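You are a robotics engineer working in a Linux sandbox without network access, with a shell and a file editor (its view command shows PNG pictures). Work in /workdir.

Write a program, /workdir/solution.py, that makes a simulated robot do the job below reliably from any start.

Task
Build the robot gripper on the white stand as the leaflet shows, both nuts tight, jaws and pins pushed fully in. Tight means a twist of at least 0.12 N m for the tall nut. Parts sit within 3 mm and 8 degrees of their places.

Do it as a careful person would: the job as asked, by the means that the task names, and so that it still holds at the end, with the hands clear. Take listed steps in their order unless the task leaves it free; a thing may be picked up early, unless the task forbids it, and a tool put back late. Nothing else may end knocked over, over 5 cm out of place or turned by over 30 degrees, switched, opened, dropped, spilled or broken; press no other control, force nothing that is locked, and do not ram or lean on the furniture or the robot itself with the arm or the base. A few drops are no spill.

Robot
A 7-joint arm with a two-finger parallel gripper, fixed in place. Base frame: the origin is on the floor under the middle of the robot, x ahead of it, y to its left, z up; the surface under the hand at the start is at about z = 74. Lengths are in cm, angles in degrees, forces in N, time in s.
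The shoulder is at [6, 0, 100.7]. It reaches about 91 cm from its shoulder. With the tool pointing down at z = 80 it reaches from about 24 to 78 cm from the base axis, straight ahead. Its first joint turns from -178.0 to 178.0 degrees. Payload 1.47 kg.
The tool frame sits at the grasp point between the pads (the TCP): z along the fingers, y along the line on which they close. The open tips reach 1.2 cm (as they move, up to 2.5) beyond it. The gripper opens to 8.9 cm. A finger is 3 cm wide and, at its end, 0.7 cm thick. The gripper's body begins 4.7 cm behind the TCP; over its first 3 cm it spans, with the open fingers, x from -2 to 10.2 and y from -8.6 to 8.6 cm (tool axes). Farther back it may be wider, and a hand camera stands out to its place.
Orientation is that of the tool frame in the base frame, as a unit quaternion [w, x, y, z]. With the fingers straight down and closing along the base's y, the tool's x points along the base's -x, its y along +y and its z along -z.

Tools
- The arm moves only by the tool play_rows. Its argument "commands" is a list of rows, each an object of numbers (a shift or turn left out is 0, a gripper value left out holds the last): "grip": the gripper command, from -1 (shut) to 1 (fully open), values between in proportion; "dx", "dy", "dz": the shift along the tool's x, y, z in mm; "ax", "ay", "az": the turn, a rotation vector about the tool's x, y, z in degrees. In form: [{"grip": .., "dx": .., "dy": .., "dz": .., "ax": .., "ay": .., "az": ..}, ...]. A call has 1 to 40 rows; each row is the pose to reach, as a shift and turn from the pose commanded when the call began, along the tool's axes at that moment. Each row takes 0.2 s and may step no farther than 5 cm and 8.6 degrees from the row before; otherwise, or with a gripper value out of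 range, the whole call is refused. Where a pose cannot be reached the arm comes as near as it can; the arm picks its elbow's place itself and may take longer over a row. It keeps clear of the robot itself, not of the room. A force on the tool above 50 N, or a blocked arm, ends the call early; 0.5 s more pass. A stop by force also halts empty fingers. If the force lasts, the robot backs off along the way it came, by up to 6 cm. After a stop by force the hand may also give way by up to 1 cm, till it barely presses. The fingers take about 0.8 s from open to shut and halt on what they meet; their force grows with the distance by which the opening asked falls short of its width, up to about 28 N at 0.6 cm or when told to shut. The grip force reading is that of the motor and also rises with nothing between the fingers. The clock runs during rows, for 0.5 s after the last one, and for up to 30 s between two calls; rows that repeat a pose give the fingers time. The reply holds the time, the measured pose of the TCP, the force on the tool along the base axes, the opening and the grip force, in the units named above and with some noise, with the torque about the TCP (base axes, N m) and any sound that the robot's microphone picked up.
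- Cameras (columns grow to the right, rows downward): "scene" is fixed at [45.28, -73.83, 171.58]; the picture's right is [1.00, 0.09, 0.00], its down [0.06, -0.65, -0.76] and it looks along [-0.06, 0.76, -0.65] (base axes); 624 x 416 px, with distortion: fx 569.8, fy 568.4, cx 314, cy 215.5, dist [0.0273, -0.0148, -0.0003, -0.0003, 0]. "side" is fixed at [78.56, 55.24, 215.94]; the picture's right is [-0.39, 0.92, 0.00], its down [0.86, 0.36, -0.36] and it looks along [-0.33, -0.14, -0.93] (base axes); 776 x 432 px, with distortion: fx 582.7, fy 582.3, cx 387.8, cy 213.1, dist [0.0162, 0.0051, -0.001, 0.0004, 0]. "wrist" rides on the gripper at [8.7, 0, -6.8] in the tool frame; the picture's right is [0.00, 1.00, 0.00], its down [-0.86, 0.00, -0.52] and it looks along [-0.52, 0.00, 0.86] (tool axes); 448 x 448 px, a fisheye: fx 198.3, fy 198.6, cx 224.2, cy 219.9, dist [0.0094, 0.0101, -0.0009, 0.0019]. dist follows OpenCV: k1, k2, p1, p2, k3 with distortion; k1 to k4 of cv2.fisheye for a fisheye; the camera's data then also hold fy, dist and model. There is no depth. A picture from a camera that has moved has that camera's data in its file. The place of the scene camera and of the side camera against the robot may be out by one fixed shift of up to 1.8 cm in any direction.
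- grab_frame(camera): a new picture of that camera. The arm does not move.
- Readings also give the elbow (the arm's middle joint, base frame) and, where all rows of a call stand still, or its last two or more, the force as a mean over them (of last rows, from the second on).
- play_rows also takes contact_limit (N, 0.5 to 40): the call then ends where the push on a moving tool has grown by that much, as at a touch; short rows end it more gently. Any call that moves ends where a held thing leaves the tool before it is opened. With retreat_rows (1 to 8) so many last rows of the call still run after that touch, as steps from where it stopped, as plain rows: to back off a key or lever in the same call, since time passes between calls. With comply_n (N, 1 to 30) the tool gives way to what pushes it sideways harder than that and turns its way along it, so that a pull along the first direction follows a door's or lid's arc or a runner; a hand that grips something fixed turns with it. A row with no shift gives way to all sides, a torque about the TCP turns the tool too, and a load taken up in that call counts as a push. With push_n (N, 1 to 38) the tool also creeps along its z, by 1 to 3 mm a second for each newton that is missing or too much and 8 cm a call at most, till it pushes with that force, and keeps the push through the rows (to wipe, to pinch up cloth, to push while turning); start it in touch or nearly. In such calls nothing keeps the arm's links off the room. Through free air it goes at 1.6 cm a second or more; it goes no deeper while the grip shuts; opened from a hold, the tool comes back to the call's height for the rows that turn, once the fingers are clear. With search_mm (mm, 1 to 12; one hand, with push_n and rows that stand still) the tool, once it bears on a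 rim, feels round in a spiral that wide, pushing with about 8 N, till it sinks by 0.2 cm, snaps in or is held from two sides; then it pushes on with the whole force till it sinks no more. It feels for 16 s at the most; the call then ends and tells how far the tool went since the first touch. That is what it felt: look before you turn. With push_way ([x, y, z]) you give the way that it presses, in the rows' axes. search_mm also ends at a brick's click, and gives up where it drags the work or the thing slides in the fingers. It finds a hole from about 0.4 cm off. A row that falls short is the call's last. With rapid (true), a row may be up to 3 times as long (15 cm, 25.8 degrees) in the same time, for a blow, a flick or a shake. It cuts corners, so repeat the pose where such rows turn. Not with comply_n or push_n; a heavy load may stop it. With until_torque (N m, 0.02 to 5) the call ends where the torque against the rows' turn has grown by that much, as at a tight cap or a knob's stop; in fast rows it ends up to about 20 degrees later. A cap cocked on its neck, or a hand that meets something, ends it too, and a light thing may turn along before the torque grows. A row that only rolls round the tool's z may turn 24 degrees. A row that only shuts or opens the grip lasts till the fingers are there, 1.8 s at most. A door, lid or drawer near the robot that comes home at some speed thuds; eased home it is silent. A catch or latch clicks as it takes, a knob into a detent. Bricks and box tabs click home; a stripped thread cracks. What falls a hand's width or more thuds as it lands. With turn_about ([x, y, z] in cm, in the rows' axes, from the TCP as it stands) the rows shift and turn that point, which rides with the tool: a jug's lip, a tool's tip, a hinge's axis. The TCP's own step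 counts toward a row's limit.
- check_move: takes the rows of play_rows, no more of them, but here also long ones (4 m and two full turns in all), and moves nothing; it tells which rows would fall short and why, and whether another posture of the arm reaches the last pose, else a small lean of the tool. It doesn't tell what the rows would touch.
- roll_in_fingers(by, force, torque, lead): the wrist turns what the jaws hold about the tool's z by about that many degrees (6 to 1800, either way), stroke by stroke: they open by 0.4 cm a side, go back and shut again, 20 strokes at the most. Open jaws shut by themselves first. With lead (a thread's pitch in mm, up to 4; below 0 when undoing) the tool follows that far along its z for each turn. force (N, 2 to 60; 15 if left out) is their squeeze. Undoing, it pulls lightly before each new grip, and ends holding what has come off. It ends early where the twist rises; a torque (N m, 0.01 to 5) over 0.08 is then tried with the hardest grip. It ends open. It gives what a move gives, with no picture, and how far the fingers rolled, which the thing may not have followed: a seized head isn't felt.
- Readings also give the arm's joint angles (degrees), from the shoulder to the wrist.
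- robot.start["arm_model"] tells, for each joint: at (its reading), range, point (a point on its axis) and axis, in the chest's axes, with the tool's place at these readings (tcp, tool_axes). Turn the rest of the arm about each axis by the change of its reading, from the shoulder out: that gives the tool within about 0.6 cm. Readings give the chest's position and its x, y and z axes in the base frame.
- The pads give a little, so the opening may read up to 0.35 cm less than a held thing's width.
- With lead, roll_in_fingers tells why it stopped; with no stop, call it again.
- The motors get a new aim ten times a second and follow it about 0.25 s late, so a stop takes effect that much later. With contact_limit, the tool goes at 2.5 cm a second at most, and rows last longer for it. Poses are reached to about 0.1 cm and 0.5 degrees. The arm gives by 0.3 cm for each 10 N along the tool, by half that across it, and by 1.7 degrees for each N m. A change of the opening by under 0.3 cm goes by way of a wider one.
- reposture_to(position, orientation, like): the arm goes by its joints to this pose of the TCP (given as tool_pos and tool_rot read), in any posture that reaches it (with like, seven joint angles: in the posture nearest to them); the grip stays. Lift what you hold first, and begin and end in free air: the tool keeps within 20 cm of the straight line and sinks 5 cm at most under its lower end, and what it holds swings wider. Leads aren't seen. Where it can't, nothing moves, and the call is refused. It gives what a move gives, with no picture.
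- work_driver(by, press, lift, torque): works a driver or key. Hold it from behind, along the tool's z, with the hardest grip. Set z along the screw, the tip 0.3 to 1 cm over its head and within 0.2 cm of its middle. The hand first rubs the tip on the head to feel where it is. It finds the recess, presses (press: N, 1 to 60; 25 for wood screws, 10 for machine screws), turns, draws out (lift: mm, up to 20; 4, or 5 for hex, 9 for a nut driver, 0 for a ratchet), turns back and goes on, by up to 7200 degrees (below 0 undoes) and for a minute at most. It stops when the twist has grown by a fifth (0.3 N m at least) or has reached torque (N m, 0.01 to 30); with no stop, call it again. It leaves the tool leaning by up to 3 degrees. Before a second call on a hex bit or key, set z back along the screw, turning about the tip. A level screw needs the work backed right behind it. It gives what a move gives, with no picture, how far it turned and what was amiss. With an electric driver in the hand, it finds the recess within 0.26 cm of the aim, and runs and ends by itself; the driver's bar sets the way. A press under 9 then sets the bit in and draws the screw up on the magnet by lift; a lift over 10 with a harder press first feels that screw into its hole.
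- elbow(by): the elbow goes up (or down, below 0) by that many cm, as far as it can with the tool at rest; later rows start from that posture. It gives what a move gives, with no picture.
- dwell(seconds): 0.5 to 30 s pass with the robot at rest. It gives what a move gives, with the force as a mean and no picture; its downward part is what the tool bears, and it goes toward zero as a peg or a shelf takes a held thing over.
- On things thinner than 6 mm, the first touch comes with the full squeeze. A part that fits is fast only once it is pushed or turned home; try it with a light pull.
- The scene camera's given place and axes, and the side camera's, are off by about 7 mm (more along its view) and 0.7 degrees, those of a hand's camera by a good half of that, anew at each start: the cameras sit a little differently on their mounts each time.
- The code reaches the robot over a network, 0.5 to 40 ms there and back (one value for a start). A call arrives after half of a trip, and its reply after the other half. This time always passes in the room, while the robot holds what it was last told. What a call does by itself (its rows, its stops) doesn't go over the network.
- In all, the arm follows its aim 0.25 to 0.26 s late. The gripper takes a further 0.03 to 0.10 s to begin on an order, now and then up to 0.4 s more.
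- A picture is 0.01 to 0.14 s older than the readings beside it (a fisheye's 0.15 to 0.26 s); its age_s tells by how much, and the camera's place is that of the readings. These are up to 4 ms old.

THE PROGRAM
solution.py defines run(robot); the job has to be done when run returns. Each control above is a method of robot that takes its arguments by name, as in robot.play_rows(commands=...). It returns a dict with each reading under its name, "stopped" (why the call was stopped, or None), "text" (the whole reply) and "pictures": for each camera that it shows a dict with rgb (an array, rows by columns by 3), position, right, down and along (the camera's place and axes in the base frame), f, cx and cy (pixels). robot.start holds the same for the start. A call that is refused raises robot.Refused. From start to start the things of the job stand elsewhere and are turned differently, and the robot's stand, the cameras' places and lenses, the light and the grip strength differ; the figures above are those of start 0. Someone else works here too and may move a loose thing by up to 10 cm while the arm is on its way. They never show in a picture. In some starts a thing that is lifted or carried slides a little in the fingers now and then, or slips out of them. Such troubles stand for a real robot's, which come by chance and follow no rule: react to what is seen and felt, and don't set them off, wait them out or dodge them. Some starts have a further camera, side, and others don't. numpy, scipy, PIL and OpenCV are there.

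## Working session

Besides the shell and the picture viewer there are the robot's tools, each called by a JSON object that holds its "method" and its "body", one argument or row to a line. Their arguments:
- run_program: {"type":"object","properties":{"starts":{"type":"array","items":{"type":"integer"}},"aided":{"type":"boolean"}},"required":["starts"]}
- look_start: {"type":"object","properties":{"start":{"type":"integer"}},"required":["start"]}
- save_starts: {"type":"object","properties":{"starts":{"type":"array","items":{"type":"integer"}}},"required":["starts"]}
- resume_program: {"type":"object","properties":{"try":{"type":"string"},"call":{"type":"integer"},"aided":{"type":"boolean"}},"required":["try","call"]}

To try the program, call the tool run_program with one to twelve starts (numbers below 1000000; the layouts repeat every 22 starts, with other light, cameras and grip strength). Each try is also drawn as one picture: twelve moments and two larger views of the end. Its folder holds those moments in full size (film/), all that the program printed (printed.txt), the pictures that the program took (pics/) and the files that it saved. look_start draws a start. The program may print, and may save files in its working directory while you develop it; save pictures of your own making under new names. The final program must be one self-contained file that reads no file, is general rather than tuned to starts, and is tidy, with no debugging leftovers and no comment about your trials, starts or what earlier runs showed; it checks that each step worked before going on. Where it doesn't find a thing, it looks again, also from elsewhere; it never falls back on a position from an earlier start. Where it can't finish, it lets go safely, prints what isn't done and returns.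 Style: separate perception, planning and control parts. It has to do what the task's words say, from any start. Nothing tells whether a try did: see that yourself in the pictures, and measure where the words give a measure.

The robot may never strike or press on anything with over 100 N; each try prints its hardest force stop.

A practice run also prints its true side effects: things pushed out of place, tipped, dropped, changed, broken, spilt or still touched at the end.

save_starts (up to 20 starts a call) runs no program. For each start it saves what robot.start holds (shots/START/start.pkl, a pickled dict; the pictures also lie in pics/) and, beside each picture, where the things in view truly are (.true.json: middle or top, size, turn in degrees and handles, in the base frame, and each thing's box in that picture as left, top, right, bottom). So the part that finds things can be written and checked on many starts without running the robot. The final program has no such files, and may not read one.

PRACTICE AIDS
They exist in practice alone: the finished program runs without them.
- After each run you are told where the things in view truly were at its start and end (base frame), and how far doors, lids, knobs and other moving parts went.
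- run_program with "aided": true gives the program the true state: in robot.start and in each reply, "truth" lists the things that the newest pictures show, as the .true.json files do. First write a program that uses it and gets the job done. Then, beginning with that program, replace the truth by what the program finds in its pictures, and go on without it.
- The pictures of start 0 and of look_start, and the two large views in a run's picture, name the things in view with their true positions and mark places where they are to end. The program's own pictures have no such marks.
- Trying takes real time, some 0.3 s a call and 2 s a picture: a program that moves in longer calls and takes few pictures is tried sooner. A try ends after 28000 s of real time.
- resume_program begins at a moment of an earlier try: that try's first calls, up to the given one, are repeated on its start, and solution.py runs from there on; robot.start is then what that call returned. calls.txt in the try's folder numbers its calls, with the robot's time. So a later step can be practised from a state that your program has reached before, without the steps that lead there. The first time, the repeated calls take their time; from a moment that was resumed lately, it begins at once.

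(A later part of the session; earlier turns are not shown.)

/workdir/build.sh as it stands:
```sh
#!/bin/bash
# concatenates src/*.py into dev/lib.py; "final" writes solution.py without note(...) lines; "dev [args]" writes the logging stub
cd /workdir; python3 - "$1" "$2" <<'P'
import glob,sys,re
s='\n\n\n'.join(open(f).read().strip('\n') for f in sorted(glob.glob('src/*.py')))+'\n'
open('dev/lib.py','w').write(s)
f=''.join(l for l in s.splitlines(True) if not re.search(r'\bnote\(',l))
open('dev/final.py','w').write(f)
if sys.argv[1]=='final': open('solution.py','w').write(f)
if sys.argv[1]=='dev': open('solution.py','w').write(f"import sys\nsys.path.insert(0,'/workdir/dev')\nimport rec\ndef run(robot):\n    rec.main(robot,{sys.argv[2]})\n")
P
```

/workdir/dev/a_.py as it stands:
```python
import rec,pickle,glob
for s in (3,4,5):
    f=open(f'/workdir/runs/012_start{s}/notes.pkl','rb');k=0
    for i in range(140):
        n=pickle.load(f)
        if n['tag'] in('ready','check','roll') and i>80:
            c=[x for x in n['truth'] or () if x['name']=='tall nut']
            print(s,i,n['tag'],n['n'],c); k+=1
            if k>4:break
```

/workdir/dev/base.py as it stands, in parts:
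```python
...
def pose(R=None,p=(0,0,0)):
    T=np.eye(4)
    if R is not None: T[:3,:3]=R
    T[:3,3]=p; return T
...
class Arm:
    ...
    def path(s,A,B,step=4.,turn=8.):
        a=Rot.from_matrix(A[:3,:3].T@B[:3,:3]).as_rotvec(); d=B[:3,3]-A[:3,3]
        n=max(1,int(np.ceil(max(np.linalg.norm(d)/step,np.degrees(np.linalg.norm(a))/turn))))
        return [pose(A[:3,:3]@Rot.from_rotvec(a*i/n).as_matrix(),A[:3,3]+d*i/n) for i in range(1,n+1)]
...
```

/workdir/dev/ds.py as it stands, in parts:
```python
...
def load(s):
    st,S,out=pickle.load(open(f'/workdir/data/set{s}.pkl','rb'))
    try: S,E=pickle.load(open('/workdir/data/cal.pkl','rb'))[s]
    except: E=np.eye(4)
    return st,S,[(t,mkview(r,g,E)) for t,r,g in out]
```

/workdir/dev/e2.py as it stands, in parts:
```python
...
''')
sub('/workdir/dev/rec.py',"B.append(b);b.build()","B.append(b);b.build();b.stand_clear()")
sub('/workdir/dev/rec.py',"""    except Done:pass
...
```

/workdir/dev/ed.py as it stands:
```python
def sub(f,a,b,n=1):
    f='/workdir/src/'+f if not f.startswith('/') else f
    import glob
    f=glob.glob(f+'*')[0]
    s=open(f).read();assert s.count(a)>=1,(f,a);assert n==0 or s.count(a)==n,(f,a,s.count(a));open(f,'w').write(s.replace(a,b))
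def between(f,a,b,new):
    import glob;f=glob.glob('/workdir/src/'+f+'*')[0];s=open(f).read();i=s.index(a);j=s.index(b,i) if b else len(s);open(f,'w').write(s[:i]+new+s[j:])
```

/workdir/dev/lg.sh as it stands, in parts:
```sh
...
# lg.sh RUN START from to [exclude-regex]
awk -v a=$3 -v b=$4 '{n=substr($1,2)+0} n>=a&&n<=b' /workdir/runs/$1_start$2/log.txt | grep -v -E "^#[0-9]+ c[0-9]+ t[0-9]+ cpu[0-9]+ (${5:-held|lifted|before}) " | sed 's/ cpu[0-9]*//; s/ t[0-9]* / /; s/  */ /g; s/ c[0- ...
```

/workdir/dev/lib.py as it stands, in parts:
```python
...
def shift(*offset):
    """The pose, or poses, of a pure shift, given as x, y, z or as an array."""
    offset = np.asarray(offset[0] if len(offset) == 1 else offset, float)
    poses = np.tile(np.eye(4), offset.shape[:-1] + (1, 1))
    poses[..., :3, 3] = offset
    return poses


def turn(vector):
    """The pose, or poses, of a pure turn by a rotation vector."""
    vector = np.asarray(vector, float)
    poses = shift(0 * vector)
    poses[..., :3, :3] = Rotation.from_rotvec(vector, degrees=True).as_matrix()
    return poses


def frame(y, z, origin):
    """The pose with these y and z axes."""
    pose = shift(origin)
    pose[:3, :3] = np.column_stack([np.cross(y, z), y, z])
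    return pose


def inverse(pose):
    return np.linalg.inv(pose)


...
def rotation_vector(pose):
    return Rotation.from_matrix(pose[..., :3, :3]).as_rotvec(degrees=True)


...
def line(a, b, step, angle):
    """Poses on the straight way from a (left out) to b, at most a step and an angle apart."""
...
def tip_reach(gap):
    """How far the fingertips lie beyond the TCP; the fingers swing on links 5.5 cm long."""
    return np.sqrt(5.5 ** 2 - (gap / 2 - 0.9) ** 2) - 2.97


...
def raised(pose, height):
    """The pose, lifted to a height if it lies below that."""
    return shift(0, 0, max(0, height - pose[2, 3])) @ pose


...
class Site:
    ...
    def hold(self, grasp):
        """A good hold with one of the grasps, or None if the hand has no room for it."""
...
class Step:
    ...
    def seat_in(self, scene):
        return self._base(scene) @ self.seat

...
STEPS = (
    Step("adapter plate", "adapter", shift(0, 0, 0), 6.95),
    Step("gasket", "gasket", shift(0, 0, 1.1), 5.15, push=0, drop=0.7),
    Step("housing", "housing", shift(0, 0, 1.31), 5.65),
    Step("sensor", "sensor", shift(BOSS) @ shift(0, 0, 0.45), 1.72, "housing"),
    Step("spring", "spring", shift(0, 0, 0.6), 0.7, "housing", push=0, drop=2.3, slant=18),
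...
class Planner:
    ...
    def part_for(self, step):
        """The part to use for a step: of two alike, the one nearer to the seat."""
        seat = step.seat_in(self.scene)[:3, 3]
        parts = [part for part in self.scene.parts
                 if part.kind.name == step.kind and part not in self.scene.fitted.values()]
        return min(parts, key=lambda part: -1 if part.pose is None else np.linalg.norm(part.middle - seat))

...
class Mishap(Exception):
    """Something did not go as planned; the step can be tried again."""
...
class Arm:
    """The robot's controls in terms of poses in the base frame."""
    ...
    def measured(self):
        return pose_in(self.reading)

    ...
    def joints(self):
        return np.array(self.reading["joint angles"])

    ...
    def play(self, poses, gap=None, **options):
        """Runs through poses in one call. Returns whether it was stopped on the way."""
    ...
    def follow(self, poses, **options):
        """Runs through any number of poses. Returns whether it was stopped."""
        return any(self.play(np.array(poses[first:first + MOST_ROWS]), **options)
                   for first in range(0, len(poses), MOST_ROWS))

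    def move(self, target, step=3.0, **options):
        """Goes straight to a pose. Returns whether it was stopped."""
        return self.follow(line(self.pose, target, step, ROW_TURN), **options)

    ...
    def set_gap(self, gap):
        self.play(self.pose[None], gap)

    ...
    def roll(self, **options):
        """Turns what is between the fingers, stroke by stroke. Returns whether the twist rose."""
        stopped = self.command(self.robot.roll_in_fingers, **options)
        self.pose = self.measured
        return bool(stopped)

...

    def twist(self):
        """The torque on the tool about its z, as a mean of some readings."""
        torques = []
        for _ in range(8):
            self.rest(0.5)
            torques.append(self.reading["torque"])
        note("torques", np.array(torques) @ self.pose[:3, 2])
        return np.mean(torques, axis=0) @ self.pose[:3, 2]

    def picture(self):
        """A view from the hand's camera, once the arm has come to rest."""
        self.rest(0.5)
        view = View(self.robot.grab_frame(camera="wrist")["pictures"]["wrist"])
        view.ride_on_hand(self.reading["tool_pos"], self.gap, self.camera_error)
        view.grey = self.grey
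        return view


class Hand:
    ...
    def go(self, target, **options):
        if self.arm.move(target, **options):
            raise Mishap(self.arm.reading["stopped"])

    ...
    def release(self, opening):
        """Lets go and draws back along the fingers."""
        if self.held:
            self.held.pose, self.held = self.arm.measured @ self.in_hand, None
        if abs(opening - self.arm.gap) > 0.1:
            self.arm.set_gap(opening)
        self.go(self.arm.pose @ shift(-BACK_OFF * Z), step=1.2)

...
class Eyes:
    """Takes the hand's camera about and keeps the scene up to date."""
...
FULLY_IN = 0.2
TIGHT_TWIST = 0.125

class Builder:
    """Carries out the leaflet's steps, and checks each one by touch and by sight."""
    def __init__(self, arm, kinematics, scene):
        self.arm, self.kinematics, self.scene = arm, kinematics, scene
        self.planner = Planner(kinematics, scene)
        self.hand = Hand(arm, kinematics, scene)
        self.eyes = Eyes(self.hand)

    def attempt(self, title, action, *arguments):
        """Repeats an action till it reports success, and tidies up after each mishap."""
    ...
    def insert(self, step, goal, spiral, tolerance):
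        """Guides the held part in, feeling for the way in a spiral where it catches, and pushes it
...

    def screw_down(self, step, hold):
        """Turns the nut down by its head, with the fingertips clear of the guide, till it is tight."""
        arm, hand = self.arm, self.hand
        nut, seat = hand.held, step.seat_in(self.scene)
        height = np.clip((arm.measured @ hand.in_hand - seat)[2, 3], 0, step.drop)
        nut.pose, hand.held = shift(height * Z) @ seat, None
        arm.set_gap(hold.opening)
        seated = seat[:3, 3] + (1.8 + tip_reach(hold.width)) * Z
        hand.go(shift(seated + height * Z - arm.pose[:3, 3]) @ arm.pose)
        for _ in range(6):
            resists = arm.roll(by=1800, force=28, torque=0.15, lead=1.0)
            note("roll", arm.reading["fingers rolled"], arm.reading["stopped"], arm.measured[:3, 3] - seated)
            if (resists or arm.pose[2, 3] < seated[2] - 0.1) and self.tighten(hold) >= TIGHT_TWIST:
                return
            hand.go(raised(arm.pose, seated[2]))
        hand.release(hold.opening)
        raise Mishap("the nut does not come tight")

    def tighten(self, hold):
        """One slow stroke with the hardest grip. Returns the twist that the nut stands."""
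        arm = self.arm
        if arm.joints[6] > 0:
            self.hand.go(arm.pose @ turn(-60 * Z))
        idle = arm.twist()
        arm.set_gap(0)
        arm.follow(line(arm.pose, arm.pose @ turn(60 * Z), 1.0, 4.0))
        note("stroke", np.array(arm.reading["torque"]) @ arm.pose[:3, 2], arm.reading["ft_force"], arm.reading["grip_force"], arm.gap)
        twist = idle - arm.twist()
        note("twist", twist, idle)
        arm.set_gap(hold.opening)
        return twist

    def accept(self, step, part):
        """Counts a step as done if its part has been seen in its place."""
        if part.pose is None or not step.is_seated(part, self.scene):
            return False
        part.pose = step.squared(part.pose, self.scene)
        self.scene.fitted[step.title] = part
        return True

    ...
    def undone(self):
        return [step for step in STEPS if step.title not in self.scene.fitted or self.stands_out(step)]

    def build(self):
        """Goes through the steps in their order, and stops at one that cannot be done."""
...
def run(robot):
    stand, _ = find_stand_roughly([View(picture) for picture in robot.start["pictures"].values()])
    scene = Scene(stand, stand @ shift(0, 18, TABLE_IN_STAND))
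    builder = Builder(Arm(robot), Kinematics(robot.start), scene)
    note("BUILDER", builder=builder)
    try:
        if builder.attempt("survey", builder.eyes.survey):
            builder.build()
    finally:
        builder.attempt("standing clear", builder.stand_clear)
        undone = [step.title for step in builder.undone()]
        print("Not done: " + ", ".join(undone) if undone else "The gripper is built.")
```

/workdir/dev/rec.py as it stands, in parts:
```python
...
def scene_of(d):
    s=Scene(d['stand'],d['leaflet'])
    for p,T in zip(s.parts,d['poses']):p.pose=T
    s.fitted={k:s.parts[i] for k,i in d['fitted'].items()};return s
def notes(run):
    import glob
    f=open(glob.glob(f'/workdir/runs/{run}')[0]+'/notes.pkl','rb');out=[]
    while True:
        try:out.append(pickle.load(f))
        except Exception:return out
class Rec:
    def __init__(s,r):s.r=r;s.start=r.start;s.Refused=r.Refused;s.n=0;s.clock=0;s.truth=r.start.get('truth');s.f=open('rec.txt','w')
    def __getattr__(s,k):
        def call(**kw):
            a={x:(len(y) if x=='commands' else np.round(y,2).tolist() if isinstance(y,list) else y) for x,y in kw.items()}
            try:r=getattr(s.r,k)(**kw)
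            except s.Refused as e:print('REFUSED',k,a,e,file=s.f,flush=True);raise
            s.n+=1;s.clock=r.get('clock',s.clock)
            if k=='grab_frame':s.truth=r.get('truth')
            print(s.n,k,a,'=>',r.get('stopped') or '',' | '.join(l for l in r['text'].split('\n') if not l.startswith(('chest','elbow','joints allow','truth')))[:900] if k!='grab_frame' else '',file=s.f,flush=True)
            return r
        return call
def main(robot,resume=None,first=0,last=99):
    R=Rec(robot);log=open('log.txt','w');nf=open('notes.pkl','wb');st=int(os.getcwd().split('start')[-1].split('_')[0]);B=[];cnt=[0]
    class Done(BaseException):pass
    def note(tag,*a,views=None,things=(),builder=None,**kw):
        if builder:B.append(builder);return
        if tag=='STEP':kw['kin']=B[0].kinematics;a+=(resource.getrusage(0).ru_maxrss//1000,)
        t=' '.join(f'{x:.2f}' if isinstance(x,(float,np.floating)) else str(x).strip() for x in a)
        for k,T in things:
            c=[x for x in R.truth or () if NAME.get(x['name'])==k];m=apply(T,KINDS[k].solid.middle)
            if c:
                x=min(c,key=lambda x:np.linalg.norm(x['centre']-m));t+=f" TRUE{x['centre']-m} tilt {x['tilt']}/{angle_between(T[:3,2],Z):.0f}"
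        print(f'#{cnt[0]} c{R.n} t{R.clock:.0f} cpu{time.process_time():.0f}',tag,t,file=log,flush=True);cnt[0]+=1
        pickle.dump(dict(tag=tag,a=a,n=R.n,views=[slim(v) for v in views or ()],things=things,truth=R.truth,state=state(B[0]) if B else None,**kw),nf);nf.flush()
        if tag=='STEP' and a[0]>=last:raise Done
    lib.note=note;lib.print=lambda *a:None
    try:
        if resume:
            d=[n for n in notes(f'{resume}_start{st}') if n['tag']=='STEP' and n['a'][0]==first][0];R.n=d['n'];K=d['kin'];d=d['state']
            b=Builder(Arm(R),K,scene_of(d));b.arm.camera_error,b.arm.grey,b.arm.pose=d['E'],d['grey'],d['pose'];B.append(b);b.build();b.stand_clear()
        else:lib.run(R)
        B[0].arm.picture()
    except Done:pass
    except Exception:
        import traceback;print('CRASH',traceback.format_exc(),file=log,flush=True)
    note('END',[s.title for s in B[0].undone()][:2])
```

```bash
cd /workdir; rm dev/a_.py; cat > dev/probe.py <<'E'
import rec,lib,os,pickle,numpy as np
from lib import *
def setup(robot,run,first):
    st=int(os.getcwd().split('start')[-1].split('_')[0])
    f=open(f'/workdir/runs/{run}_start{st}/notes.pkl','rb')
    while True:
        d=pickle.load(f)
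        if d['tag']=='STEP' and d['a'][0]==first:break
    R=rec.Rec(robot);lib.note=lambda *a,**k:None
    b=Builder(Arm(R),d['kin'],rec.scene_of(d['state']));b.arm.camera_error,b.arm.grey=d['state']['E'],d['state']['grey']
    return R,b
def nut(robot,plan):
    R,b=setup(robot,'012',7);arm=b.arm;log=open('log.txt','w')
    seat=STEPS[7].seat_in(b.scene)
    def P(*a):print(f't{R.clock:.0f}',*[f'{x:.2f}' if isinstance(x,float) else x for x in a],file=log,flush=True)
    def yaw():
        R.grab_frame(camera='wrist');c=[x for x in R.truth or () if x['name']=='tall nut']
        return (c[0]['yaw'],c[0]['centre'][2]) if c else None
    def at(h):
        T=arm.pose.copy();T[:3,3]=seat[:3,3]+(h+tip_reach(1.6))*Z
        T[:3,:3]=frame(np.cross(T[:3,1],-Z),-Z,T[:3,3])[:3,:3] if 0 else T[:3,:3]
        return T
    def stroke(limit,h=1.8,ang=60,pace=8,**kw):
        if arm.joints[6]>170-ang-10:arm.move(arm.pose@turn(-170*Z))
        arm.move(at(h));arm.set_gap(0);f0=arm.reading['ft_force'];g=arm.gap;T0=arm.pose
        s=arm.play(line(arm.pose,arm.pose@turn(ang*Z),1.0,pace),until_torque=limit,**kw)
        r=arm.reading;a=rotation_vector(inverse(T0)@arm.measured)[2]
        arm.set_gap(2.4)
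        P('lim',limit,'h',h,'pace',pace,kw,'turned',round(a),'tq',float(np.array(r['torque'])@arm.pose[:3,2]),'f0',f0,'f1',r['ft_force'],'gap',g,r['grip_force'],'yaw',yaw(),(r['stopped'] or '')[:90],r.get('heard') or '')
        return s
    P('start',yaw(),arm.measured[:3,3]-seat[:3,3],arm.joints)
    plan(stroke,P,arm,yaw,at)
E
cat > solution.py <<'E'
import sys
sys.path.insert(0,'/workdir/dev')
import probe
def plan(stroke,P,arm,yaw,at):
    for i in range(5):
        if stroke(0.05,ang=120):break
    for l in (0.05,0.07,0.09,0.11,0.13,0.15,0.17,0.19,0.22): stroke(l,pace=3,ang=45)
    for l in (0.15,0.17,0.19,0.22,0.25): stroke(l,h=1.4,pace=3,ang=45)
    for l in (0.15,0.19,0.22,0.25): stroke(l,h=1.4,pace=20,ang=100)
def run(robot):
    probe.nut(robot,plan)
E
grep -n "def line" -A12 src/00_head.py; grep -n "def frame" -A10 src/00_head.py
```

```text
96:def line(a, b, step, angle):
97-    """Poses on the straight way from a (left out) to b, at most a step and an angle apart."""
98-    distance, turned = separation(a, b)
99-    count = max(1, int(np.ceil(max(distance / step, turned / angle))))
100-    share = np.arange(1, count + 1)[:, None] / count
101-    return (shift(share * (b[:3, 3] - a[:3, 3])) @ a
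102-            @ turn(share * rotation_vector(inverse(a) @ b)))
103-
104-
105-def lattice(*axes):
106-    return np.stack(np.meshgrid(*axes, indexing="ij"), -1)
107-
108-
50:def frame(y, z, origin):
51-    """The pose with these y and z axes."""
52-    pose = shift(origin)
53-    pose[:3, :3] = np.column_stack([np.cross(y, z), y, z])
54-    return pose
55-
56-
57-def inverse(pose):
58-    return np.linalg.inv(pose)
59-
60-
```

{"method": "resume_program", "body": {
  "try": "012_start4",
  "call": 406,
  "aided": true
}}

```text
start 4: the program ran to its end; ended at 859 s after 113 calls; force stops 0; side effects: none; picture: runs/013_start4/film.png
truly, at the start (base frame, cm): adapter plate middle [29.0, 36.9, 75.0], turned 47.0 degrees; flat gasket middle [26.3, 58.3, 75.8], turned -39.0 degrees; gripper housing middle [18.0, 63.1, 76.6], turned 138.0 degrees; return spring middle [33.4, 68.0, 74.8], turned -53.0 degrees; gripper piston middle [26.8, 48.1, 76.5], turned 29.0 degrees; piston sensor middle [47.3, 50.9, 76.2], turned -4.0 degrees; jaw guide middle [77.9, 27.9, 75.0], turned 54.0 degrees; base jaw middle [32.3, 29.9, 76.0], turned -122.0 degrees; gripper finger middle [46.0, 11.1, 77.1], turned 172.0 degrees; locking pin middle [34.8, 43.7, 74.7], turned -68.0 degrees; finger pad middle [59.6, 1.5, 75.8], turned 51.0 degrees; base jaw middle [45.1, 26.5, 76.8], turned 156.0 degrees; gripper finger middle [51.8, 4.3, 77.1], turned 105.0 degrees; locking pin middle [56.6, 22.7, 75.5], turned -85.0 degrees; finger pad middle [73.4, 13.0, 75.4], turned 78.0 degrees; tall nut middle [62.6, 12.6, 76.1], turned 159.0 degrees
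truly, at the end (base frame, cm): adapter plate middle [41.8, 38.9, 77.5], turned 135.0 degrees; flat gasket middle [41.8, 38.9, 78.2], turned -45.0 degrees; gripper housing middle [42.5, 38.1, 80.1], turned -45.0 degrees; return spring middle [41.7, 39.0, 79.7], turned -83.0 degrees; gripper piston middle [41.8, 38.8, 82.2], turned 9.0 degrees; piston sensor middle [42.4, 34.5, 80.9], turned 83.0 degrees; jaw guide middle [41.7, 38.8, 82.9], turned -45.0 degrees; base jaw middle [32.3, 29.9, 76.0], turned -122.0 degrees; gripper finger middle [46.0, 11.1, 77.1], turned 172.0 degrees; locking pin middle [55.3, 11.1, 75.5], turned 136.0 degrees; finger pad middle [59.6, 1.5, 75.8], turned 51.0 degrees; base jaw middle [45.1, 26.5, 76.8], turned 156.0 degrees; gripper finger middle [51.8, 4.3, 77.1], turned 105.0 degrees; locking pin middle [56.6, 22.7, 75.5], turned -85.0 degrees; finger pad middle [73.4, 13.0, 75.4], turned 78.0 degrees; tall nut middle [39.6, 36.8, 83.9], turned 166.0 degrees
```

```bash
cd /workdir; cat runs/013_start4/log.txt | cut -c1-260
```

```text
t0 start (40.0, 84.0) [-0.    0.06  4.05] [ 42.2  12.8   5.7 118.3  -1.9  49.7 155. ]
t716 lim 0.05 h 1.80 pace 8 {} turned 120 tq -0.01 f0 [-1.0, 1.0, 0.2] f1 [-1.5, 3.0, -0.8] gap 1.65 27.90 yaw (-79.0, 84.0)  
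t728 lim 0.05 h 1.80 pace 8 {} turned 77 tq 0.03 f0 [1.7, 1.0, 0.2] f1 [0.1, -0.2, 0.3] gap 1.64 27.60 yaw (-156.0, 83.9) stopped in row 11: the torque grew by the amount asked; the commanded pose is now the meas 
t732 lim 0.05 h 1.80 pace 3 {} turned 2 tq -0.05 f0 [0.2, -0.2, 0.4] f1 [-0.1, -0.8, -0.7] gap 1.67 28.30 yaw (-157.0, 83.9) stopped in row 3: the torque grew by the amount asked; the commanded pose is now the measu 
t736 lim 0.07 h 1.80 pace 3 {} turned 6 tq 0.05 f0 [0.5, -0.3, 0.2] f1 [0.3, 0.6, 0.3] gap 1.66 28.40 yaw (-163.0, 83.9) stopped in row 3: the torque grew by the amount asked; the commanded pose is now the measu 
t740 lim 0.09 h 1.80 pace 3 {} turned 6 tq 0.03 f0 [0.1, -0.9, -0.5] f1 [0.2, 0.0, 0.3] gap 1.64 28.00 yaw (-169.0, 83.9) stopped in row 3: the torque grew by the amount asked; the commanded pose is now the measu 
t744 lim 0.11 h 1.80 pace 3 {} turned 5 tq -0.01 f0 [0.4, 0.0, -0.3] f1 [-0.7, 0.1, -0.1] gap 1.65 27.70 yaw (-173.0, 83.9) stopped in row 3: the torque grew by the amount asked; the commanded pose is now the measu 
t750 lim 0.13 h 1.80 pace 3 {} turned 17 tq 0.02 f0 [-0.2, -0.5, -0.2] f1 [0.5, 0.4, 0.4] gap 1.65 28.00 yaw (-177.0, 83.9) stopped in row 7: the torque grew by the amount asked; the commanded pose is now the measu 
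t754 lim 0.15 h 1.80 pace 3 {} turned 6 tq 0.06 f0 [0.2, 0.1, -0.9] f1 [-0.8, 0.7, -0.5] gap 1.64 27.90 yaw (179.0, 83.9) stopped in row 3: the torque grew by the amount asked; the commanded pose is now the measu 
t761 lim 0.17 h 1.80 pace 3 {} turned 45 tq -0.11 f0 [-0.3, -0.4, -0.3] f1 [1.8, 1.2, -0.2] gap 1.64 27.90 yaw (176.0, 83.9)  
t770 lim 0.19 h 1.80 pace 3 {} turned 44 tq -0.14 f0 [1.3, 2.2, 1.0] f1 [2.4, 0.7, 0.2] gap 1.62 27.80 yaw (174.0, 83.9)  
t783 lim 0.22 h 1.80 pace 3 {} turned 44 tq -0.10 f0 [2.0, 0.0, 0.0] f1 [0.1, 0.5, -0.1] gap 1.65 28.30 yaw (173.0, 83.9)  
t792 lim 0.15 h 1.40 pace 3 {} turned 44 tq 0.09 f0 [0.7, -2.1, 0.6] f1 [-0.8, -0.5, 0.1] gap 1.64 28.00 yaw (172.0, 83.9) stopped in row 16: the torque grew by the amount asked; the commanded pose is now the meas 
t800 lim 0.17 h 1.40 pace 3 {} turned 45 tq -0.10 f0 [-0.5, -0.1, -0.9] f1 [0.5, -0.3, 0.3] gap 1.66 27.60 yaw (171.0, 83.9)  
t807 lim 0.19 h 1.40 pace 3 {} turned 45 tq -0.13 f0 [-0.3, 0.8, -1.1] f1 [3.2, -1.3, -0.4] gap 1.65 27.40 yaw (170.0, 83.9)  
t820 lim 0.22 h 1.40 pace 3 {} turned 45 tq -0.13 f0 [2.6, -0.2, 0.1] f1 [4.0, -0.2, 0.7] gap 1.61 28.00 yaw (169.0, 83.9)  
t827 lim 0.25 h 1.40 pace 3 {} turned 45 tq -0.06 f0 [0.6, -1.5, -0.7] f1 [1.5, -0.4, 0.0] gap 1.64 28.20 yaw (168.0, 83.9)  
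t837 lim 0.15 h 1.40 pace 20 {} turned 30 tq 0.09 f0 [1.2, 0.9, 0.2] f1 [1.3, 0.2, 0.3] gap 1.63 27.80 yaw (168.0, 83.9) stopped in row 2: the torque grew by the amount asked; the commanded pose is now the measu 
t842 lim 0.19 h 1.40 pace 20 {} turned 100 tq -0.09 f0 [0.3, -0.2, 0.3] f1 [-0.1, 0.1, 0.1] gap 1.65 27.90 yaw (167.0, 83.9)  
t847 lim 0.22 h 1.40 pace 20 {} turned 100 tq -0.02 f0 [-0.4, -0.8, 0.9] f1 [-0.4, -1.4, -0.3] gap 1.67 27.90 yaw (167.0, 83.9)  
t858 lim 0.25 h 1.40 pace 20 {} turned 100 tq -0.07 f0 [1.1, 0.3, -0.5] f1 [-0.2, 0.3, 0.8] gap 1.61 28.00 yaw (166.0, 83.9)  
```

```bash
cd /workdir; grep -c -i "crack" runs/012_start*/rec.txt; grep -h -o "heard: [^|]*" runs/01[02]_start*/rec.txt | sort | uniq -c; grep -m1 "torque grew" runs/013_start4/rec.txt | cut -c1-330; grep -m1 "contact_limit.*stopped in" runs/012_start4/rec.txt | cut -c1-330
cat > /tmp/e.py <<'E'
from ed import *
f='src/43_builder.py'
s=open('/workdir/'+f).read()
a=s.index('    def screw_down'); b=s.index('    def accept')
s=s[:a]+'''    def screw_down(self, step, hold):
        """Turns the nut down by its head, with the fingertips clear of the guide, tightens it and
        tests whether it stands the twist that is asked for."""
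        arm, hand = self.arm, self.hand
        nut, seat = hand.held, step.seat_in(self.scene)
        height = np.clip((arm.measured @ hand.in_hand - seat)[2, 3], 0, step.drop)
        nut.pose, hand.held = shift(height * Z) @ seat, None
        arm.set_gap(hold.opening)
        head = seat[:3, 3] + (1.8 + tip_reach(hold.width)) * Z
        hand.go(shift(head + height * Z - arm.pose[:3, 3]) @ arm.pose)
        for _ in range(5):
            resists = arm.roll(by=1800, force=28, torque=SNUG_TWIST, lead=1.0)
            note("roll", arm.reading["fingers rolled"], arm.reading["stopped"], arm.measured[:3, 3] - head)
            hand.go(raised(arm.pose, head[2]))
            if resists:
                break
        else:
            hand.release(hold.opening)
            raise Mishap("the nut does not come down")
        for _ in range(6):
            self.stroke(head, hold.opening, MOST_TWIST)
        self.tight[step.title] = any(self.stroke(head, hold.opening, TIGHT_TWIST) for _ in range(12))

    def stroke(self, head, opening, twist):
        """Turns a nut on slowly with the hardest grip. Returns whether a twist was reached."""
        arm = self.arm
        stroke = turn(45 * Z)
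        begin = shift(head - 0.2 * Z - arm.pose[:3, 3]) @ arm.pose
        self.hand.go(begin @ inverse(stroke) if arm.joints[6] > 0 else begin)
        arm.set_gap(0)
        reached = arm.follow(line(arm.pose, arm.pose @ stroke, 1.0, 3.0), until_torque=twist)
        note("stroke", twist, reached, (arm.reading["stopped"] or "")[:18], np.array(arm.reading["torque"]) @ arm.pose[:3, 2], arm.reading["ft_force"], arm.reading["grip_force"], arm.gap)
        arm.set_gap(opening)
        return reached

'''+s[b:]
s=s.replace('TIGHT_TWIST = 0.125','SNUG_TWIST, TIGHT_TWIST, MOST_TWIST = 0.10, 0.125, 0.18')
s=s.replace('''        self.eyes = Eyes(self.hand)
''','''        self.eyes = Eyes(self.hand)
        self.tight = {}           # for each fitted nut, whether it has stood the twist
''')
s=s.replace('''        undone = [step.title for step in builder.undone()]
''','''        undone = [step.title for step in builder.undone()]
        undone += [f"tightening the {title}" for title, tight in builder.tight.items() if not tight]
''')
open('/workdir/'+f,'w').write(s)
f='/workdir/src/40_arm.py';s=open(f).read()
a=s.index('    def twist(self)');b=s.index('    def picture')
open(f,'w').write(s[:a]+s[b:])
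f='/workdir/dev/rec.py';s=open(f).read()
s=s.replace("class Rec:","class Done(BaseException):pass\nCAP=[3000]\nclass Rec:").replace("    class Done(BaseException):pass\n    def note","    def note")
s=s.replace("        def call(**kw):\n","        def call(**kw):\n            if s.clock>CAP[0] or os.path.exists('/workdir/STOP'):raise Done\n")
s=s.replace("def main(robot,resume=None,first=0,last=99):\n","def main(robot,resume=None,first=0,last=99,cap=2800,hook=None):\n    CAP[0]=cap\n")
s=s.replace("B.append(b);b.build()","B.append(b);hook and hook(b);b.build()")
s=s.replace("d=[n for n in notes(f'{resume}_start{st}') if n['tag']=='STEP' and n['a'][0]==first][0]","d=next(n for n in inotes(f'{resume}_start{st}') if n['tag']=='STEP' and n['a'][0]==first)")
s=s.replace("class Done(BaseException):pass\nCAP","""def inotes(run):
    import glob
    f=open(glob.glob(f'/workdir/runs/{run}')[0]+'/notes.pkl','rb')
    while True:
        try:yield pickle.load(f)
        except EOFError:return
class Done(BaseException):pass\nCAP""")
open(f,'w').write(s)
E
cp /tmp/e.py dev/e_.py; cd dev; python3 e_.py; rm e_.py; cd ..; ./build.sh
cat > solution.py <<'E'
import sys
sys.path.insert(0,'/workdir/dev')
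import rec
from lib import *
from types import SimpleNamespace as NS
def hook(b):
    s=STEPS[7];p=b.planner.part_for(s);b.arm.pose=b.arm.measured
    b.hand.held=p;b.hand.in_hand=inverse(b.arm.measured)@s.seat_in(b.scene)
    b.screw_down(s,NS(opening=2.6,width=1.6));b.hand.release(2.6)
def run(robot):
    rec.main(robot,resume='012',first=7,hook=hook,cap=2100)
E
```

```text
runs/012_start3/rec.txt:0
runs/012_start4/rec.txt:0
runs/012_start5/rec.txt:0
      4 heard: thud
      7 heard: thud 
      1 heard: thud, thud
      1 heard: thud, thud 
13 play_rows {'commands': 15, 'until_torque': 0.05} => stopped in row 11: the torque grew by the amount asked; the commanded pose is now the measured one clock: 727.3 | tool_pos: [39.54, 36.78, 86.94] | tool_rot: [0.005, 0.948, 0.318, -0.004] | ft_force: [0.1, -0.2, 0.3] | torque: [-0.01, 0.01, -0.03] | finger_gap: 1.64 | grip_f
89 play_rows {'commands': 9, 'contact_limit': 2.5} => stopped in row 9: the force on the tool changed by as much as was asked; the commanded pose now lies on the row's line, as far along as the tool got clock: 149.0 | tool_pos: [56.07, 12.0, 78.07] | tool_rot: [0.101, 0.893, 0.369, -0.239] | ft_force: [0.1, 0.3, 0.6] | torque: [
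```

{"method": "resume_program", "body": {
  "try": "012_start4",
  "call": 406,
  "aided": true
}}

```text
start 4: the program ran to its end; ended at 2116 s after 734 calls; force stops 1, the hardest at 65 N; side effects: none; picture: runs/014_start4/film.png
truly, at the start (base frame, cm): adapter plate middle [29.0, 36.9, 75.0], turned 47.0 degrees; flat gasket middle [26.3, 58.3, 75.8], turned -39.0 degrees; gripper housing middle [18.0, 63.1, 76.6], turned 138.0 degrees; return spring middle [33.4, 68.0, 74.8], turned -53.0 degrees; gripper piston middle [26.8, 48.1, 76.5], turned 29.0 degrees; piston sensor middle [47.3, 50.9, 76.2], turned -4.0 degrees; jaw guide middle [77.9, 27.9, 75.0], turned 54.0 degrees; base jaw middle [32.3, 29.9, 76.0], turned -122.0 degrees; gripper finger middle [46.0, 11.1, 77.1], turned 172.0 degrees; locking pin middle [34.8, 43.7, 74.7], turned -68.0 degrees; finger pad middle [59.6, 1.5, 75.8], turned 51.0 degrees; base jaw middle [45.1, 26.5, 76.8], turned 156.0 degrees; gripper finger middle [51.8, 4.3, 77.1], turned 105.0 degrees; locking pin middle [56.6, 22.7, 75.5], turned -85.0 degrees; finger pad middle [73.4, 13.0, 75.4], turned 78.0 degrees; tall nut middle [62.6, 12.6, 76.1], turned 159.0 degrees
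truly, at the end (base frame, cm): adapter plate middle [41.8, 38.9, 77.5], turned 135.0 degrees; flat gasket middle [41.8, 38.9, 78.2], turned -45.0 degrees; gripper housing middle [42.5, 38.1, 80.1], turned -45.0 degrees; piston sensor middle [42.4, 34.5, 80.9], turned 83.0 degrees; jaw guide middle [41.7, 38.8, 82.9], turned -45.0 degrees; base jaw middle [40.1, 40.5, 84.6], turned 135.0 degrees; gripper finger middle [43.5, 37.2, 88.0], turned -45.0 degrees; locking pin middle [39.7, 40.0, 85.7], turned -46.0 degrees; finger pad middle [40.6, 40.1, 90.4], turned 135.0 degrees; base jaw middle [43.4, 37.2, 84.6], turned -45.0 degrees; gripper finger middle [40.1, 40.5, 88.0], turned 135.0 degrees; locking pin middle [43.0, 36.8, 85.7], turned -46.0 degrees; finger pad middle [43.0, 37.6, 90.4], turned -45.0 degrees; tall nut middle [39.6, 36.8, 83.9], turned 165.0 degrees; tall nut middle [43.8, 41.0, 83.9], turned 98.0 degrees
```

```bash
cd /workdir; cat runs/014_start4/log.txt | cut -c1-150 | sed -E 's/ cpu[0-9]+//' | head -220
```

```text
#0 c378 t738 roll 208.00 the twist at the wrist rose to the torque asked for [0.01 0.16 0.  ]
#1 c382 t746 stroke 0.18 False  -0.04 [-0.8, -0.1, 0.1] 28.00 1.64
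#2 c386 t756 stroke 0.18 False  -0.07 [-1.9, 2.6, -0.2] 28.50 1.67
#3 c390 t764 stroke 0.18 False  -0.10 [-2.9, 1.2, -0.2] 28.10 1.65
#4 c394 t774 stroke 0.18 False  -0.13 [-1.3, 2.4, -0.5] 28.10 1.65
#5 c398 t783 stroke 0.18 False  -0.11 [-2.3, 2.9, 0.3] 28.00 1.61
#6 c402 t793 stroke 0.18 False  -0.08 [-3.0, 1.5, 0.9] 28.10 1.66
#7 c406 t800 stroke 0.12 True stopped in row 6: 0.11 [-1.4, -0.1, 0.7] 27.80 1.63
#8 c408 t802 STEP -1 surveyed 85
#9 c418 t822 locate nut 0.65 0.42 0.13 0.51 TRUE[ 0.02  0.05 -0.14] tilt 0/1
#10 c418 t822 plan nut walled 0.40 1.60
#11 c428 t837 before 0.76 0.67 1.00 TRUE[ 0.02  0.05 -0.14] tilt 0/1
#12 c430 t840 shut 1.64 1.60 [-0.01  0.01 -0.14] [0.7, 0.1, 0.4]
#13 c431 t842 MISHAP the part has slipped out of the fingers
#14 c432 t843 STEP 7 front nut 172
#15 c442 t855 support jaw guide [ 0.02 -0.    0.  ] -0.09 TRUE[-0.03 -0.01 -0.02] tilt 0/0
#16 c442 t855 check 0.66 0.72 1.00 [0.1  0.06 0.18] TRUE[ 0.02  0.04 -0.12] tilt 0/0
#17 c442 t855 plan nut True 0.32 1.60 0.00 0.00
#18 c446 t861 before 0.69 0.66 1.00 TRUE[ 0.02  0.04 -0.12] tilt 0/0
#19 c448 t865 shut 1.63 1.60 [-0.   -0.   -0.11] [0.0, 0.5, -0.1]
#20 c448 t865 in False -0.55 [0.0, 0.5, -0.1]
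#21 c449 t866 push -0.56 [-2.6, -2.4, 8.3] None
#22 c452 t880 roll 2.00 the twist at the wrist rose to the torque asked for [-0.04  0.06 -0.35]
#23 c456 t888 stroke 0.18 False  -0.08 [-3.1, 0.9, 1.8] 28.20 1.65
#24 c460 t897 stroke 0.18 False  -0.14 [-2.1, 0.0, -0.2] 27.80 1.61
#25 c464 t907 stroke 0.18 False  -0.07 [-2.4, 0.4, 1.1] 27.60 1.63
#26 c468 t916 stroke 0.18 False  -0.11 [-3.1, 0.1, -0.3] 28.00 1.65
#27 c472 t925 stroke 0.18 False  -0.06 [-1.9, 2.1, 0.4] 28.10 1.64
#28 c476 t934 stroke 0.18 False  -0.06 [-2.6, 0.3, -1.4] 28.00 1.67
#29 c480 t940 stroke 0.12 True stopped in row 3: 0.04 [-0.6, 0.4, 0.6] 28.00 1.64
#30 c492 t953 support jaw guide [-0. -0.  0.] -0.05 TRUE[-0.02 -0.01 -0.02] tilt 0/0
#31 c492 t953 check 0.67 0.77 1.00 [0.1  0.07 0.8 ] TRUE[ 0.02  0.03 -0.13] tilt 0/1
#32 c492 t953 STEP 8 back nut 173
#33 c501 t964 locate nut 0.67 0.86 0.08 109.88 TRUE[ 0.02  0.06 -0.03] tilt 0/0
#34 c501 t964 plan nut True 0.12 1.60 0.00 0.00
#35 c507 t972 before 0.56 0.49 1.00 TRUE[ 0.02  0.06 -0.03] tilt 0/0
#36 c509 t976 shut 1.64 1.60 [-0.04  0.03 -0.03] [0.4, 0.1, -0.2]
#37 c514 t986 ready 1.64 TRUE[ 0.05 -0.02 -0.04] tilt 0/0
#38 c517 t990 in True 0.00 [0.0, 1.1, 0.8]
#39 c518 t992 push 0.00 [-3.9, -0.9, 7.8] None
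#40 c521 t1056 roll 1060.00 None [ 0.02  0.05 -0.08]
#41 c523 t1126 roll 1080.00 None [-0.05  0.03 -0.17]
#42 c525 t1147 roll 22.00 the twist at the wrist rose to the torque asked for [-0.    0.06  0.02]
#43 c529 t1156 stroke 0.18 False  -0.08 [-0.2, 1.7, 0.7] 28.10 1.59
#44 c533 t1166 stroke 0.18 False  -0.05 [-0.5, 0.7, -1.0] 27.70 1.65
#45 c537 t1176 stroke 0.18 False  -0.15 [-1.0, 1.3, 0.4] 27.90 1.63
#46 c541 t1186 stroke 0.18 False  -0.08 [-1.6, 2.1, 0.1] 27.90 1.62
#47 c545 t1196 stroke 0.18 False  -0.09 [-0.8, 1.0, -0.4] 27.60 1.64
#48 c549 t1205 stroke 0.18 False  -0.05 [-0.1, -0.1, -0.2] 28.00 1.63
#49 c553 t1212 stroke 0.12 True stopped in row 8: 0.10 [-0.5, 0.1, -0.6] 27.80 1.62
#50 c565 t1228 support jaw guide [ 0.01 -0.03  0.  ] 0.12 TRUE[-0.01  0.01 -0.02] tilt 0/0
#51 c565 t1228 check 0.64 0.85 1.00 [0.12 0.06 0.19] TRUE[-0.04 -0.01 -0.15] tilt 0/0
#52 c565 t1228 STEP 9 right jaw 173
#53 c577 t1242 unsure jaw 0.54 0.38 TRUE[ 0.01  0.05 -0.03] tilt 0/0
#54 c577 t1242 locate jaw 0.54 0.38 0.10 0.03 TRUE[ 0.01  0.05 -0.03] tilt 0/0
#55 c577 t1242 plan jaw True 0.77 2.20 0.00 0.00
#56 c583 t1251 before 0.49 0.22 1.00 TRUE[ 0.01  0.05 -0.03] tilt 0/0
#57 c585 t1254 shut 2.19 2.20 [ 0.04 -0.04 -0.01] [0.1, 0.5, 0.2]
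#58 c590 t1264 ready 2.19 TRUE[-0.03  0.06  0.04] tilt 0/0
#59 c591 t1265 in True 5.02 [0.3, -0.8, -1.0]
#60 c592 t1272 search -0.17 [1.3, -1.7, -1.1] None it sank and bears again, or is h
#61 c605 t1287 support jaw guide [-0.05  0.02  0.  ] -0.07 TRUE[ 0.02 -0.03 -0.02] tilt 0/0
#62 c605 t1287 check 0.52 -0.27 0.72 [0.01 0.06 1.42] TRUE[-0.04  0.05 -0.  ] tilt 0/1
#63 c605 t1287 STEP 10 left jaw 185
#64 c619 t1304 unsure jaw 0.52 0.57 TRUE[-0.04 -0.   -0.03] tilt 0/0
#65 c619 t1304 locate jaw 0.52 0.57 0.07 0.28 TRUE[-0.04 -0.   -0.03] tilt 0/0
#66 c619 t1304 plan jaw True 1.26 2.20 0.00 0.00
#67 c625 t1316 before 0.47 0.57 1.00 TRUE[-0.04 -0.   -0.03] tilt 0/0
#68 c627 t1319 shut 2.22 2.20 [0.03 0.01 0.  ] [0.6, 0.0, 0.1]
#69 c632 t1331 ready 2.22 TRUE[ 0.    0.01 -0.05] tilt 0/0
#70 c633 t1333 in True 4.98 [-0.4, 0.5, -0.9]
#71 c634 t1340 search -0.17 [-1.7, 1.5, -1.4] None it sank and bears again, or is h
#72 c648 t1354 support jaw guide [ 0.04 -0.02  0.  ] -0.01 TRUE[ 0.    0.01 -0.02] tilt 0/0
#73 c648 t1354 slide right jaw 0.10 0.25 TRUE[-0.03  0.04  0.01] tilt 0/0
#74 c648 t1354 check 0.54 -0.38 0.74 [-0.05  0.08  2.15] TRUE[ 0.03 -0.03 -0.02] tilt 0/2
#75 c648 t1354 STEP 11 right finger 185
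#76 c657 t1368 locate finger 0.56 0.86 0.09 3.63 TRUE[ 0.09  0.01 -0.08] tilt 0/0
#77 c657 t1368 plan finger True 0.11 2.10 0.00 0.00
#78 c663 t1376 before 0.65 0.92 1.00 TRUE[ 0.09  0.01 -0.08] tilt 0/0
#79 c665 t1380 shut 2.06 2.10 [-0.07  0.03  0.1 ] [0.0, -0.6, 0.1]
#80 c670 t1388 ready 2.06 TRUE[ 0.08 -0.02 -0.01] tilt 0/0
#81 c673 t1394 in False 0.02 [-0.6, -1.1, 3.1]
#82 c674 t1395 push 0.01 [-4.2, -1.8, 12.3] None
#83 c689 t1411 slide right jaw 0.15 0.00 TRUE[-0.06  0.08  0.01] tilt 0/0
#84 c689 t1411 slide left jaw -0.05 0.21 TRUE[ 0.02 -0.03  0.01] tilt 0/0
#85 c689 t1411 check 0.54 0.75 1.00 [0.08 0.05 0.96] TRUE[ 0.    0.04 -0.06] tilt 0/0
#86 c689 t1411 STEP 12 left finger 185
#87 c698 t1424 locate finger 0.57 0.77 0.05 0.84 TRUE[ 0.04  0.04 -0.08] tilt 0/0
#88 c698 t1424 plan finger True 0.14 2.10 0.00 0.00
#89 c704 t1433 before 0.60 0.91 1.00 TRUE[ 0.04  0.04 -0.08] tilt 0/0
#90 c706 t1436 shut 2.13 2.10 [ 0.03  0.04 -0.02] [0.0, -0.3, 1.1]
#91 c711 t1447 ready 2.13 TRUE[ 0.07 -0.01  0.  ] tilt 0/0
#92 c714 t1453 in True 0.03 [0.4, -0.1, 0.1]
#93 c715 t1454 push 0.02 [-3.9, -3.6, 11.1] None
#94 c729 t1470 slide right jaw 0.15 0.19 TRUE[-0.06  0.08  0.01] tilt 0/0
#95 c729 t1470 slide left jaw -0.05 -0.07 TRUE[ 0.02 -0.03  0.01] tilt 0/0
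#96 c729 t1470 check 0.50 0.72 0.96 [0.02 0.04 1.2 ] TRUE[-0.01 -0.05 -0.01] tilt 0/1
#97 c729 t1470 STEP 13 right pin 185
#98 c739 t1485 locate pin 0.59 0.67 0.06 20.62 TRUE[-0.02  0.1  -0.02] tilt 0/90
#99 c739 t1485 plan pin True 2.21 1.38 0.00 15.00
#100 c745 t1492 before 0.53 0.70 1.00 TRUE[-0.02  0.1  -0.02] tilt 0/90
#101 c747 t1495 shut 1.39 1.38 [-0.02  0.05  0.01] [-0.3, 0.6, 0.9]
#102 c751 t1502 ready 1.39 TRUE[-0.02  0.01 -0.03] tilt 16/90
#103 c753 t1506 in True 2.30 [0.5, 0.9, 1.0]
#104 c754 t1524 search -0.15 [-8.9, -2.1, -1.4] None 
#105 c772 t1546 slide right jaw 0.40 0.15 TRUE[-0.14  0.05  0.01] tilt 0/0
#106 c772 t1546 slide left jaw 0.10 0.24 TRUE[ 0.03 -0.03  0.01] tilt 0/0
#107 c772 t1546 check 0.56 0.80 0.54 [0.34 0.09 3.92] TRUE[ 0.03  0.05 -0.06] tilt 12/93
#108 c772 t1546 STEP 9 right jaw 185
#109 c778 t1559 home right jaw 0.20 [6.3, -7.2, 2.0]
#110 c793 t1576 slide right jaw -0.00 0.17 TRUE[-0.06 -0.03  0.01] tilt 0/0
#111 c793 t1576 slide left jaw 0.10 0.21 TRUE[0.03 0.07 0.01] tilt 0/0
#112 c793 t1576 slide right pin 0.35 0.62 TRUE[ 0.02 -0.03  0.01] tilt 12/90
#113 c793 t1576 STEP 13 right pin 185
#114 c799 t1590 home right pin 0.11 [-4.9, -4.5, 3.3]
#115 c816 t1610 slide right jaw 0.05 0.18 TRUE[-0.09  0.11  0.01] tilt 0/0
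#116 c816 t1610 slide left jaw 0.10 0.23 TRUE[0.03 0.07 0.01] tilt 0/0
#117 c816 t1610 slide right pin 0.05 0.66 TRUE[-0.03 -0.01  0.01] tilt 12/90
#118 c816 t1610 STEP 14 left pin 185
#119 c827 t1626 locate pin 0.60 0.62 0.09 20.61 TRUE[ 0.05 -0.07 -0.02] tilt 4/90
#120 c827 t1626 plan pin True 2.49 1.38 0.00 15.00
#121 c833 t1633 before 0.51 0.64 1.00 TRUE[ 0.05 -0.07 -0.02] tilt 4/90
#122 c835 t1636 shut 1.39 1.38 [-0.03 -0.08  0.05] [1.1, 0.2, 0.3]
#123 c841 t1650 ready 1.39 TRUE[ 0.01  0.02 -0.05] tilt 16/90
#124 c843 t1654 in True 2.34 [0.0, -0.2, -0.1]
#125 c844 t1657 search -0.09 [-0.9, -0.5, -1.0] None it sank and bears again, or is h
#126 c862 t1678 slide right jaw 0.05 0.23 TRUE[-0.09  0.11  0.01] tilt 0/0
#127 c862 t1678 slide left jaw 0.10 0.15 TRUE[ 0.03 -0.03  0.01] tilt 0/0
#128 c862 t1678 slide right pin 0.05 0.67 TRUE[-0.03 -0.01  0.01] tilt 12/90
#129 c862 t1678 check 0.69 0.79 0.46 [0.14 0.1  2.83] TRUE[ 0.01  0.08 -0.09] tilt 12/93
#130 c862 t1678 STEP 15 right pad 185
#131 c873 t1693 locate pad 0.73 0.93 0.23 3.79 TRUE[ 0.04  0.04 -0.12] tilt 24/22
#132 c873 t1693 plan pad True 2.79 2.00 8.91 15.00
#133 c879 t1704 before 0.65 0.92 1.00 TRUE[ 0.04  0.04 -0.12] tilt 24/22
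#134 c881 t1707 shut 1.96 2.00 [-0.03  0.04  0.03] [-0.2, 0.0, 0.5]
#135 c886 t1719 ready 1.96 TRUE[ 0.01 -0.05 -0.09] tilt 3/0
#136 c889 t1724 in True 0.13 [-0.2, 0.4, 0.2]
#137 c890 t1726 push 0.11 [-2.6, -2.5, 13.6] None
#138 c903 t1742 slide right jaw 0.05 0.13 TRUE[-0.09  0.11  0.01] tilt 0/0
#139 c903 t1742 slide left jaw 0.15 0.15 TRUE[ 0.06 -0.07  0.01] tilt 0/0
#140 c903 t1742 slide right pin 0.10 0.64 TRUE[0.01 0.03 0.01] tilt 12/90
#141 c903 t1742 slide left pin 0.10 0.51 TRUE[0.02 0.01 0.01] tilt 12/90
#142 c903 t1742 check 0.69 0.92 0.99 [0.07 0.05 0.51] TRUE[-0.03 -0.   -0.1 ] tilt 0/0
#143 c903 t1742 STEP 16 left pad 197
#144 c912 t1757 locate pad 0.73 0.89 0.09 1.61 TRUE[ 0.04  0.02 -0.03] tilt 0/0
#145 c912 t1757 plan pad True 0.07 2.20 0.00 0.00
#146 c917 t1762 before 0.65 0.83 1.00 TRUE[ 0.04  0.02 -0.03] tilt 0/0
#147 c919 t1765 shut 2.22 2.20 [ 0.02 -0.05 -0.02] [0.3, 0.1, 0.2]
#148 c925 t1779 ready 2.22 TRUE[ 0.02  0.05 -0.04] tilt 0/0
#149 c928 t1784 in True 0.05 [-0.1, 0.0, 0.1]
#150 c929 t1786 push 0.05 [-3.5, -3.6, 14.0] None
#151 c942 t1800 slide right jaw 0.10 0.25 TRUE[-0.13  0.14  0.01] tilt 0/0
#152 c942 t1800 slide left jaw 0.05 0.10 TRUE[-0.01  0.    0.01] tilt 0/0
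#153 c942 t1800 slide right pin 0.10 0.65 TRUE[-0.03  0.06  0.01] tilt 12/90
#154 c942 t1800 slide left pin 0.10 0.66 TRUE[0.05 0.08 0.01] tilt 12/90
#155 c942 t1800 check 0.74 0.92 0.99 [0.05 0.07 0.9 ] TRUE[-0.07 -0.02 -0.08] tilt 0/1
#156 c942 t1800 STEP 17 home 197
#157 c947 t1813 home right jaw 0.20 [5.2, -8.6, 2.2]
#158 c953 t1825 home left jaw 0.17 [-6.6, 7.1, -0.3]
#159 c959 t1834 home right pin 0.14 [-6.6, -7.1, 4.1]
#160 c965 t1842 home left pin 0.12 [-6.1, -6.8, 5.0]
#161 c980 t1860 slide right jaw 0.15 0.29 TRUE[-0.06  0.08  0.01] tilt 0/0
#162 c980 t1860 slide left jaw -0.05 0.29 TRUE[0.02 0.07 0.01] tilt 0/0
#163 c980 t1860 slide right pin 0.10 0.66 TRUE[0.04 0.1  0.01] tilt 12/90
#164 c980 t1860 slide left pin -0.00 0.69 TRUE[-0.09 -0.02  0.01] tilt 12/90
#165 c992 t1877 slide right jaw 0.15 0.23 TRUE[-0.06  0.08  0.01] tilt 0/0
#166 c992 t1877 slide left jaw -0.05 0.23 TRUE[0.02 0.07 0.01] tilt 0/0
#167 c992 t1877 slide right pin 0.05 0.66 TRUE[0.   0.06 0.01] tilt 12/90
#168 c992 t1877 slide left pin 0.05 0.65 TRUE[-0.06  0.02  0.01] tilt 12/90
#169 c992 t1877 audit right jaw 0.36 -0.61 0.34 [0.15 0.08 0.01] TRUE[-0.06  0.08  0.01] tilt 0/0
#170 c992 t1877 audit left jaw 0.37 -0.73 0.34 [-0.05  0.07  0.  ] TRUE[0.02 0.07 0.01] tilt 0/0
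#171 c992 t1877 STEP 9 right jaw 197
#172 c996 t1888 noview the arm does not reach its aim
#173 c997 t1889 noview the force on the tool passed its limit at 65 N (the readings are from after the stop); the commanded pose is now the meas
#174 c997 t1889 MISHAP the force on the tool passed its limit at 65 N (the readings are from after the stop); the commanded pose is now the meas
#175 c1006 t1900 support jaw guide [-0.03  0.01  0.  ] 0.26 TRUE[ 0.01 -0.02 -0.02] tilt 0/0
#176 c1006 t1900 check 0.24 -0.73 0.73 [0.08 0.07 2.62] TRUE[ 0.02  0.01 -0.04] tilt 0/3
#177 c1048 t1948 resurvey 
#178 c1048 t1948 MISHAP the jaw is nowhere to be seen
#179 c1078 t2014 resurvey 
#180 c1078 t2014 MISHAP the jaw is nowhere to be seen
#181 c1108 t2081 resurvey 
#182 c1108 t2081 MISHAP the jaw is nowhere to be seen
#183 c1109 t2116 END ['right jaw', 'left jaw']
```

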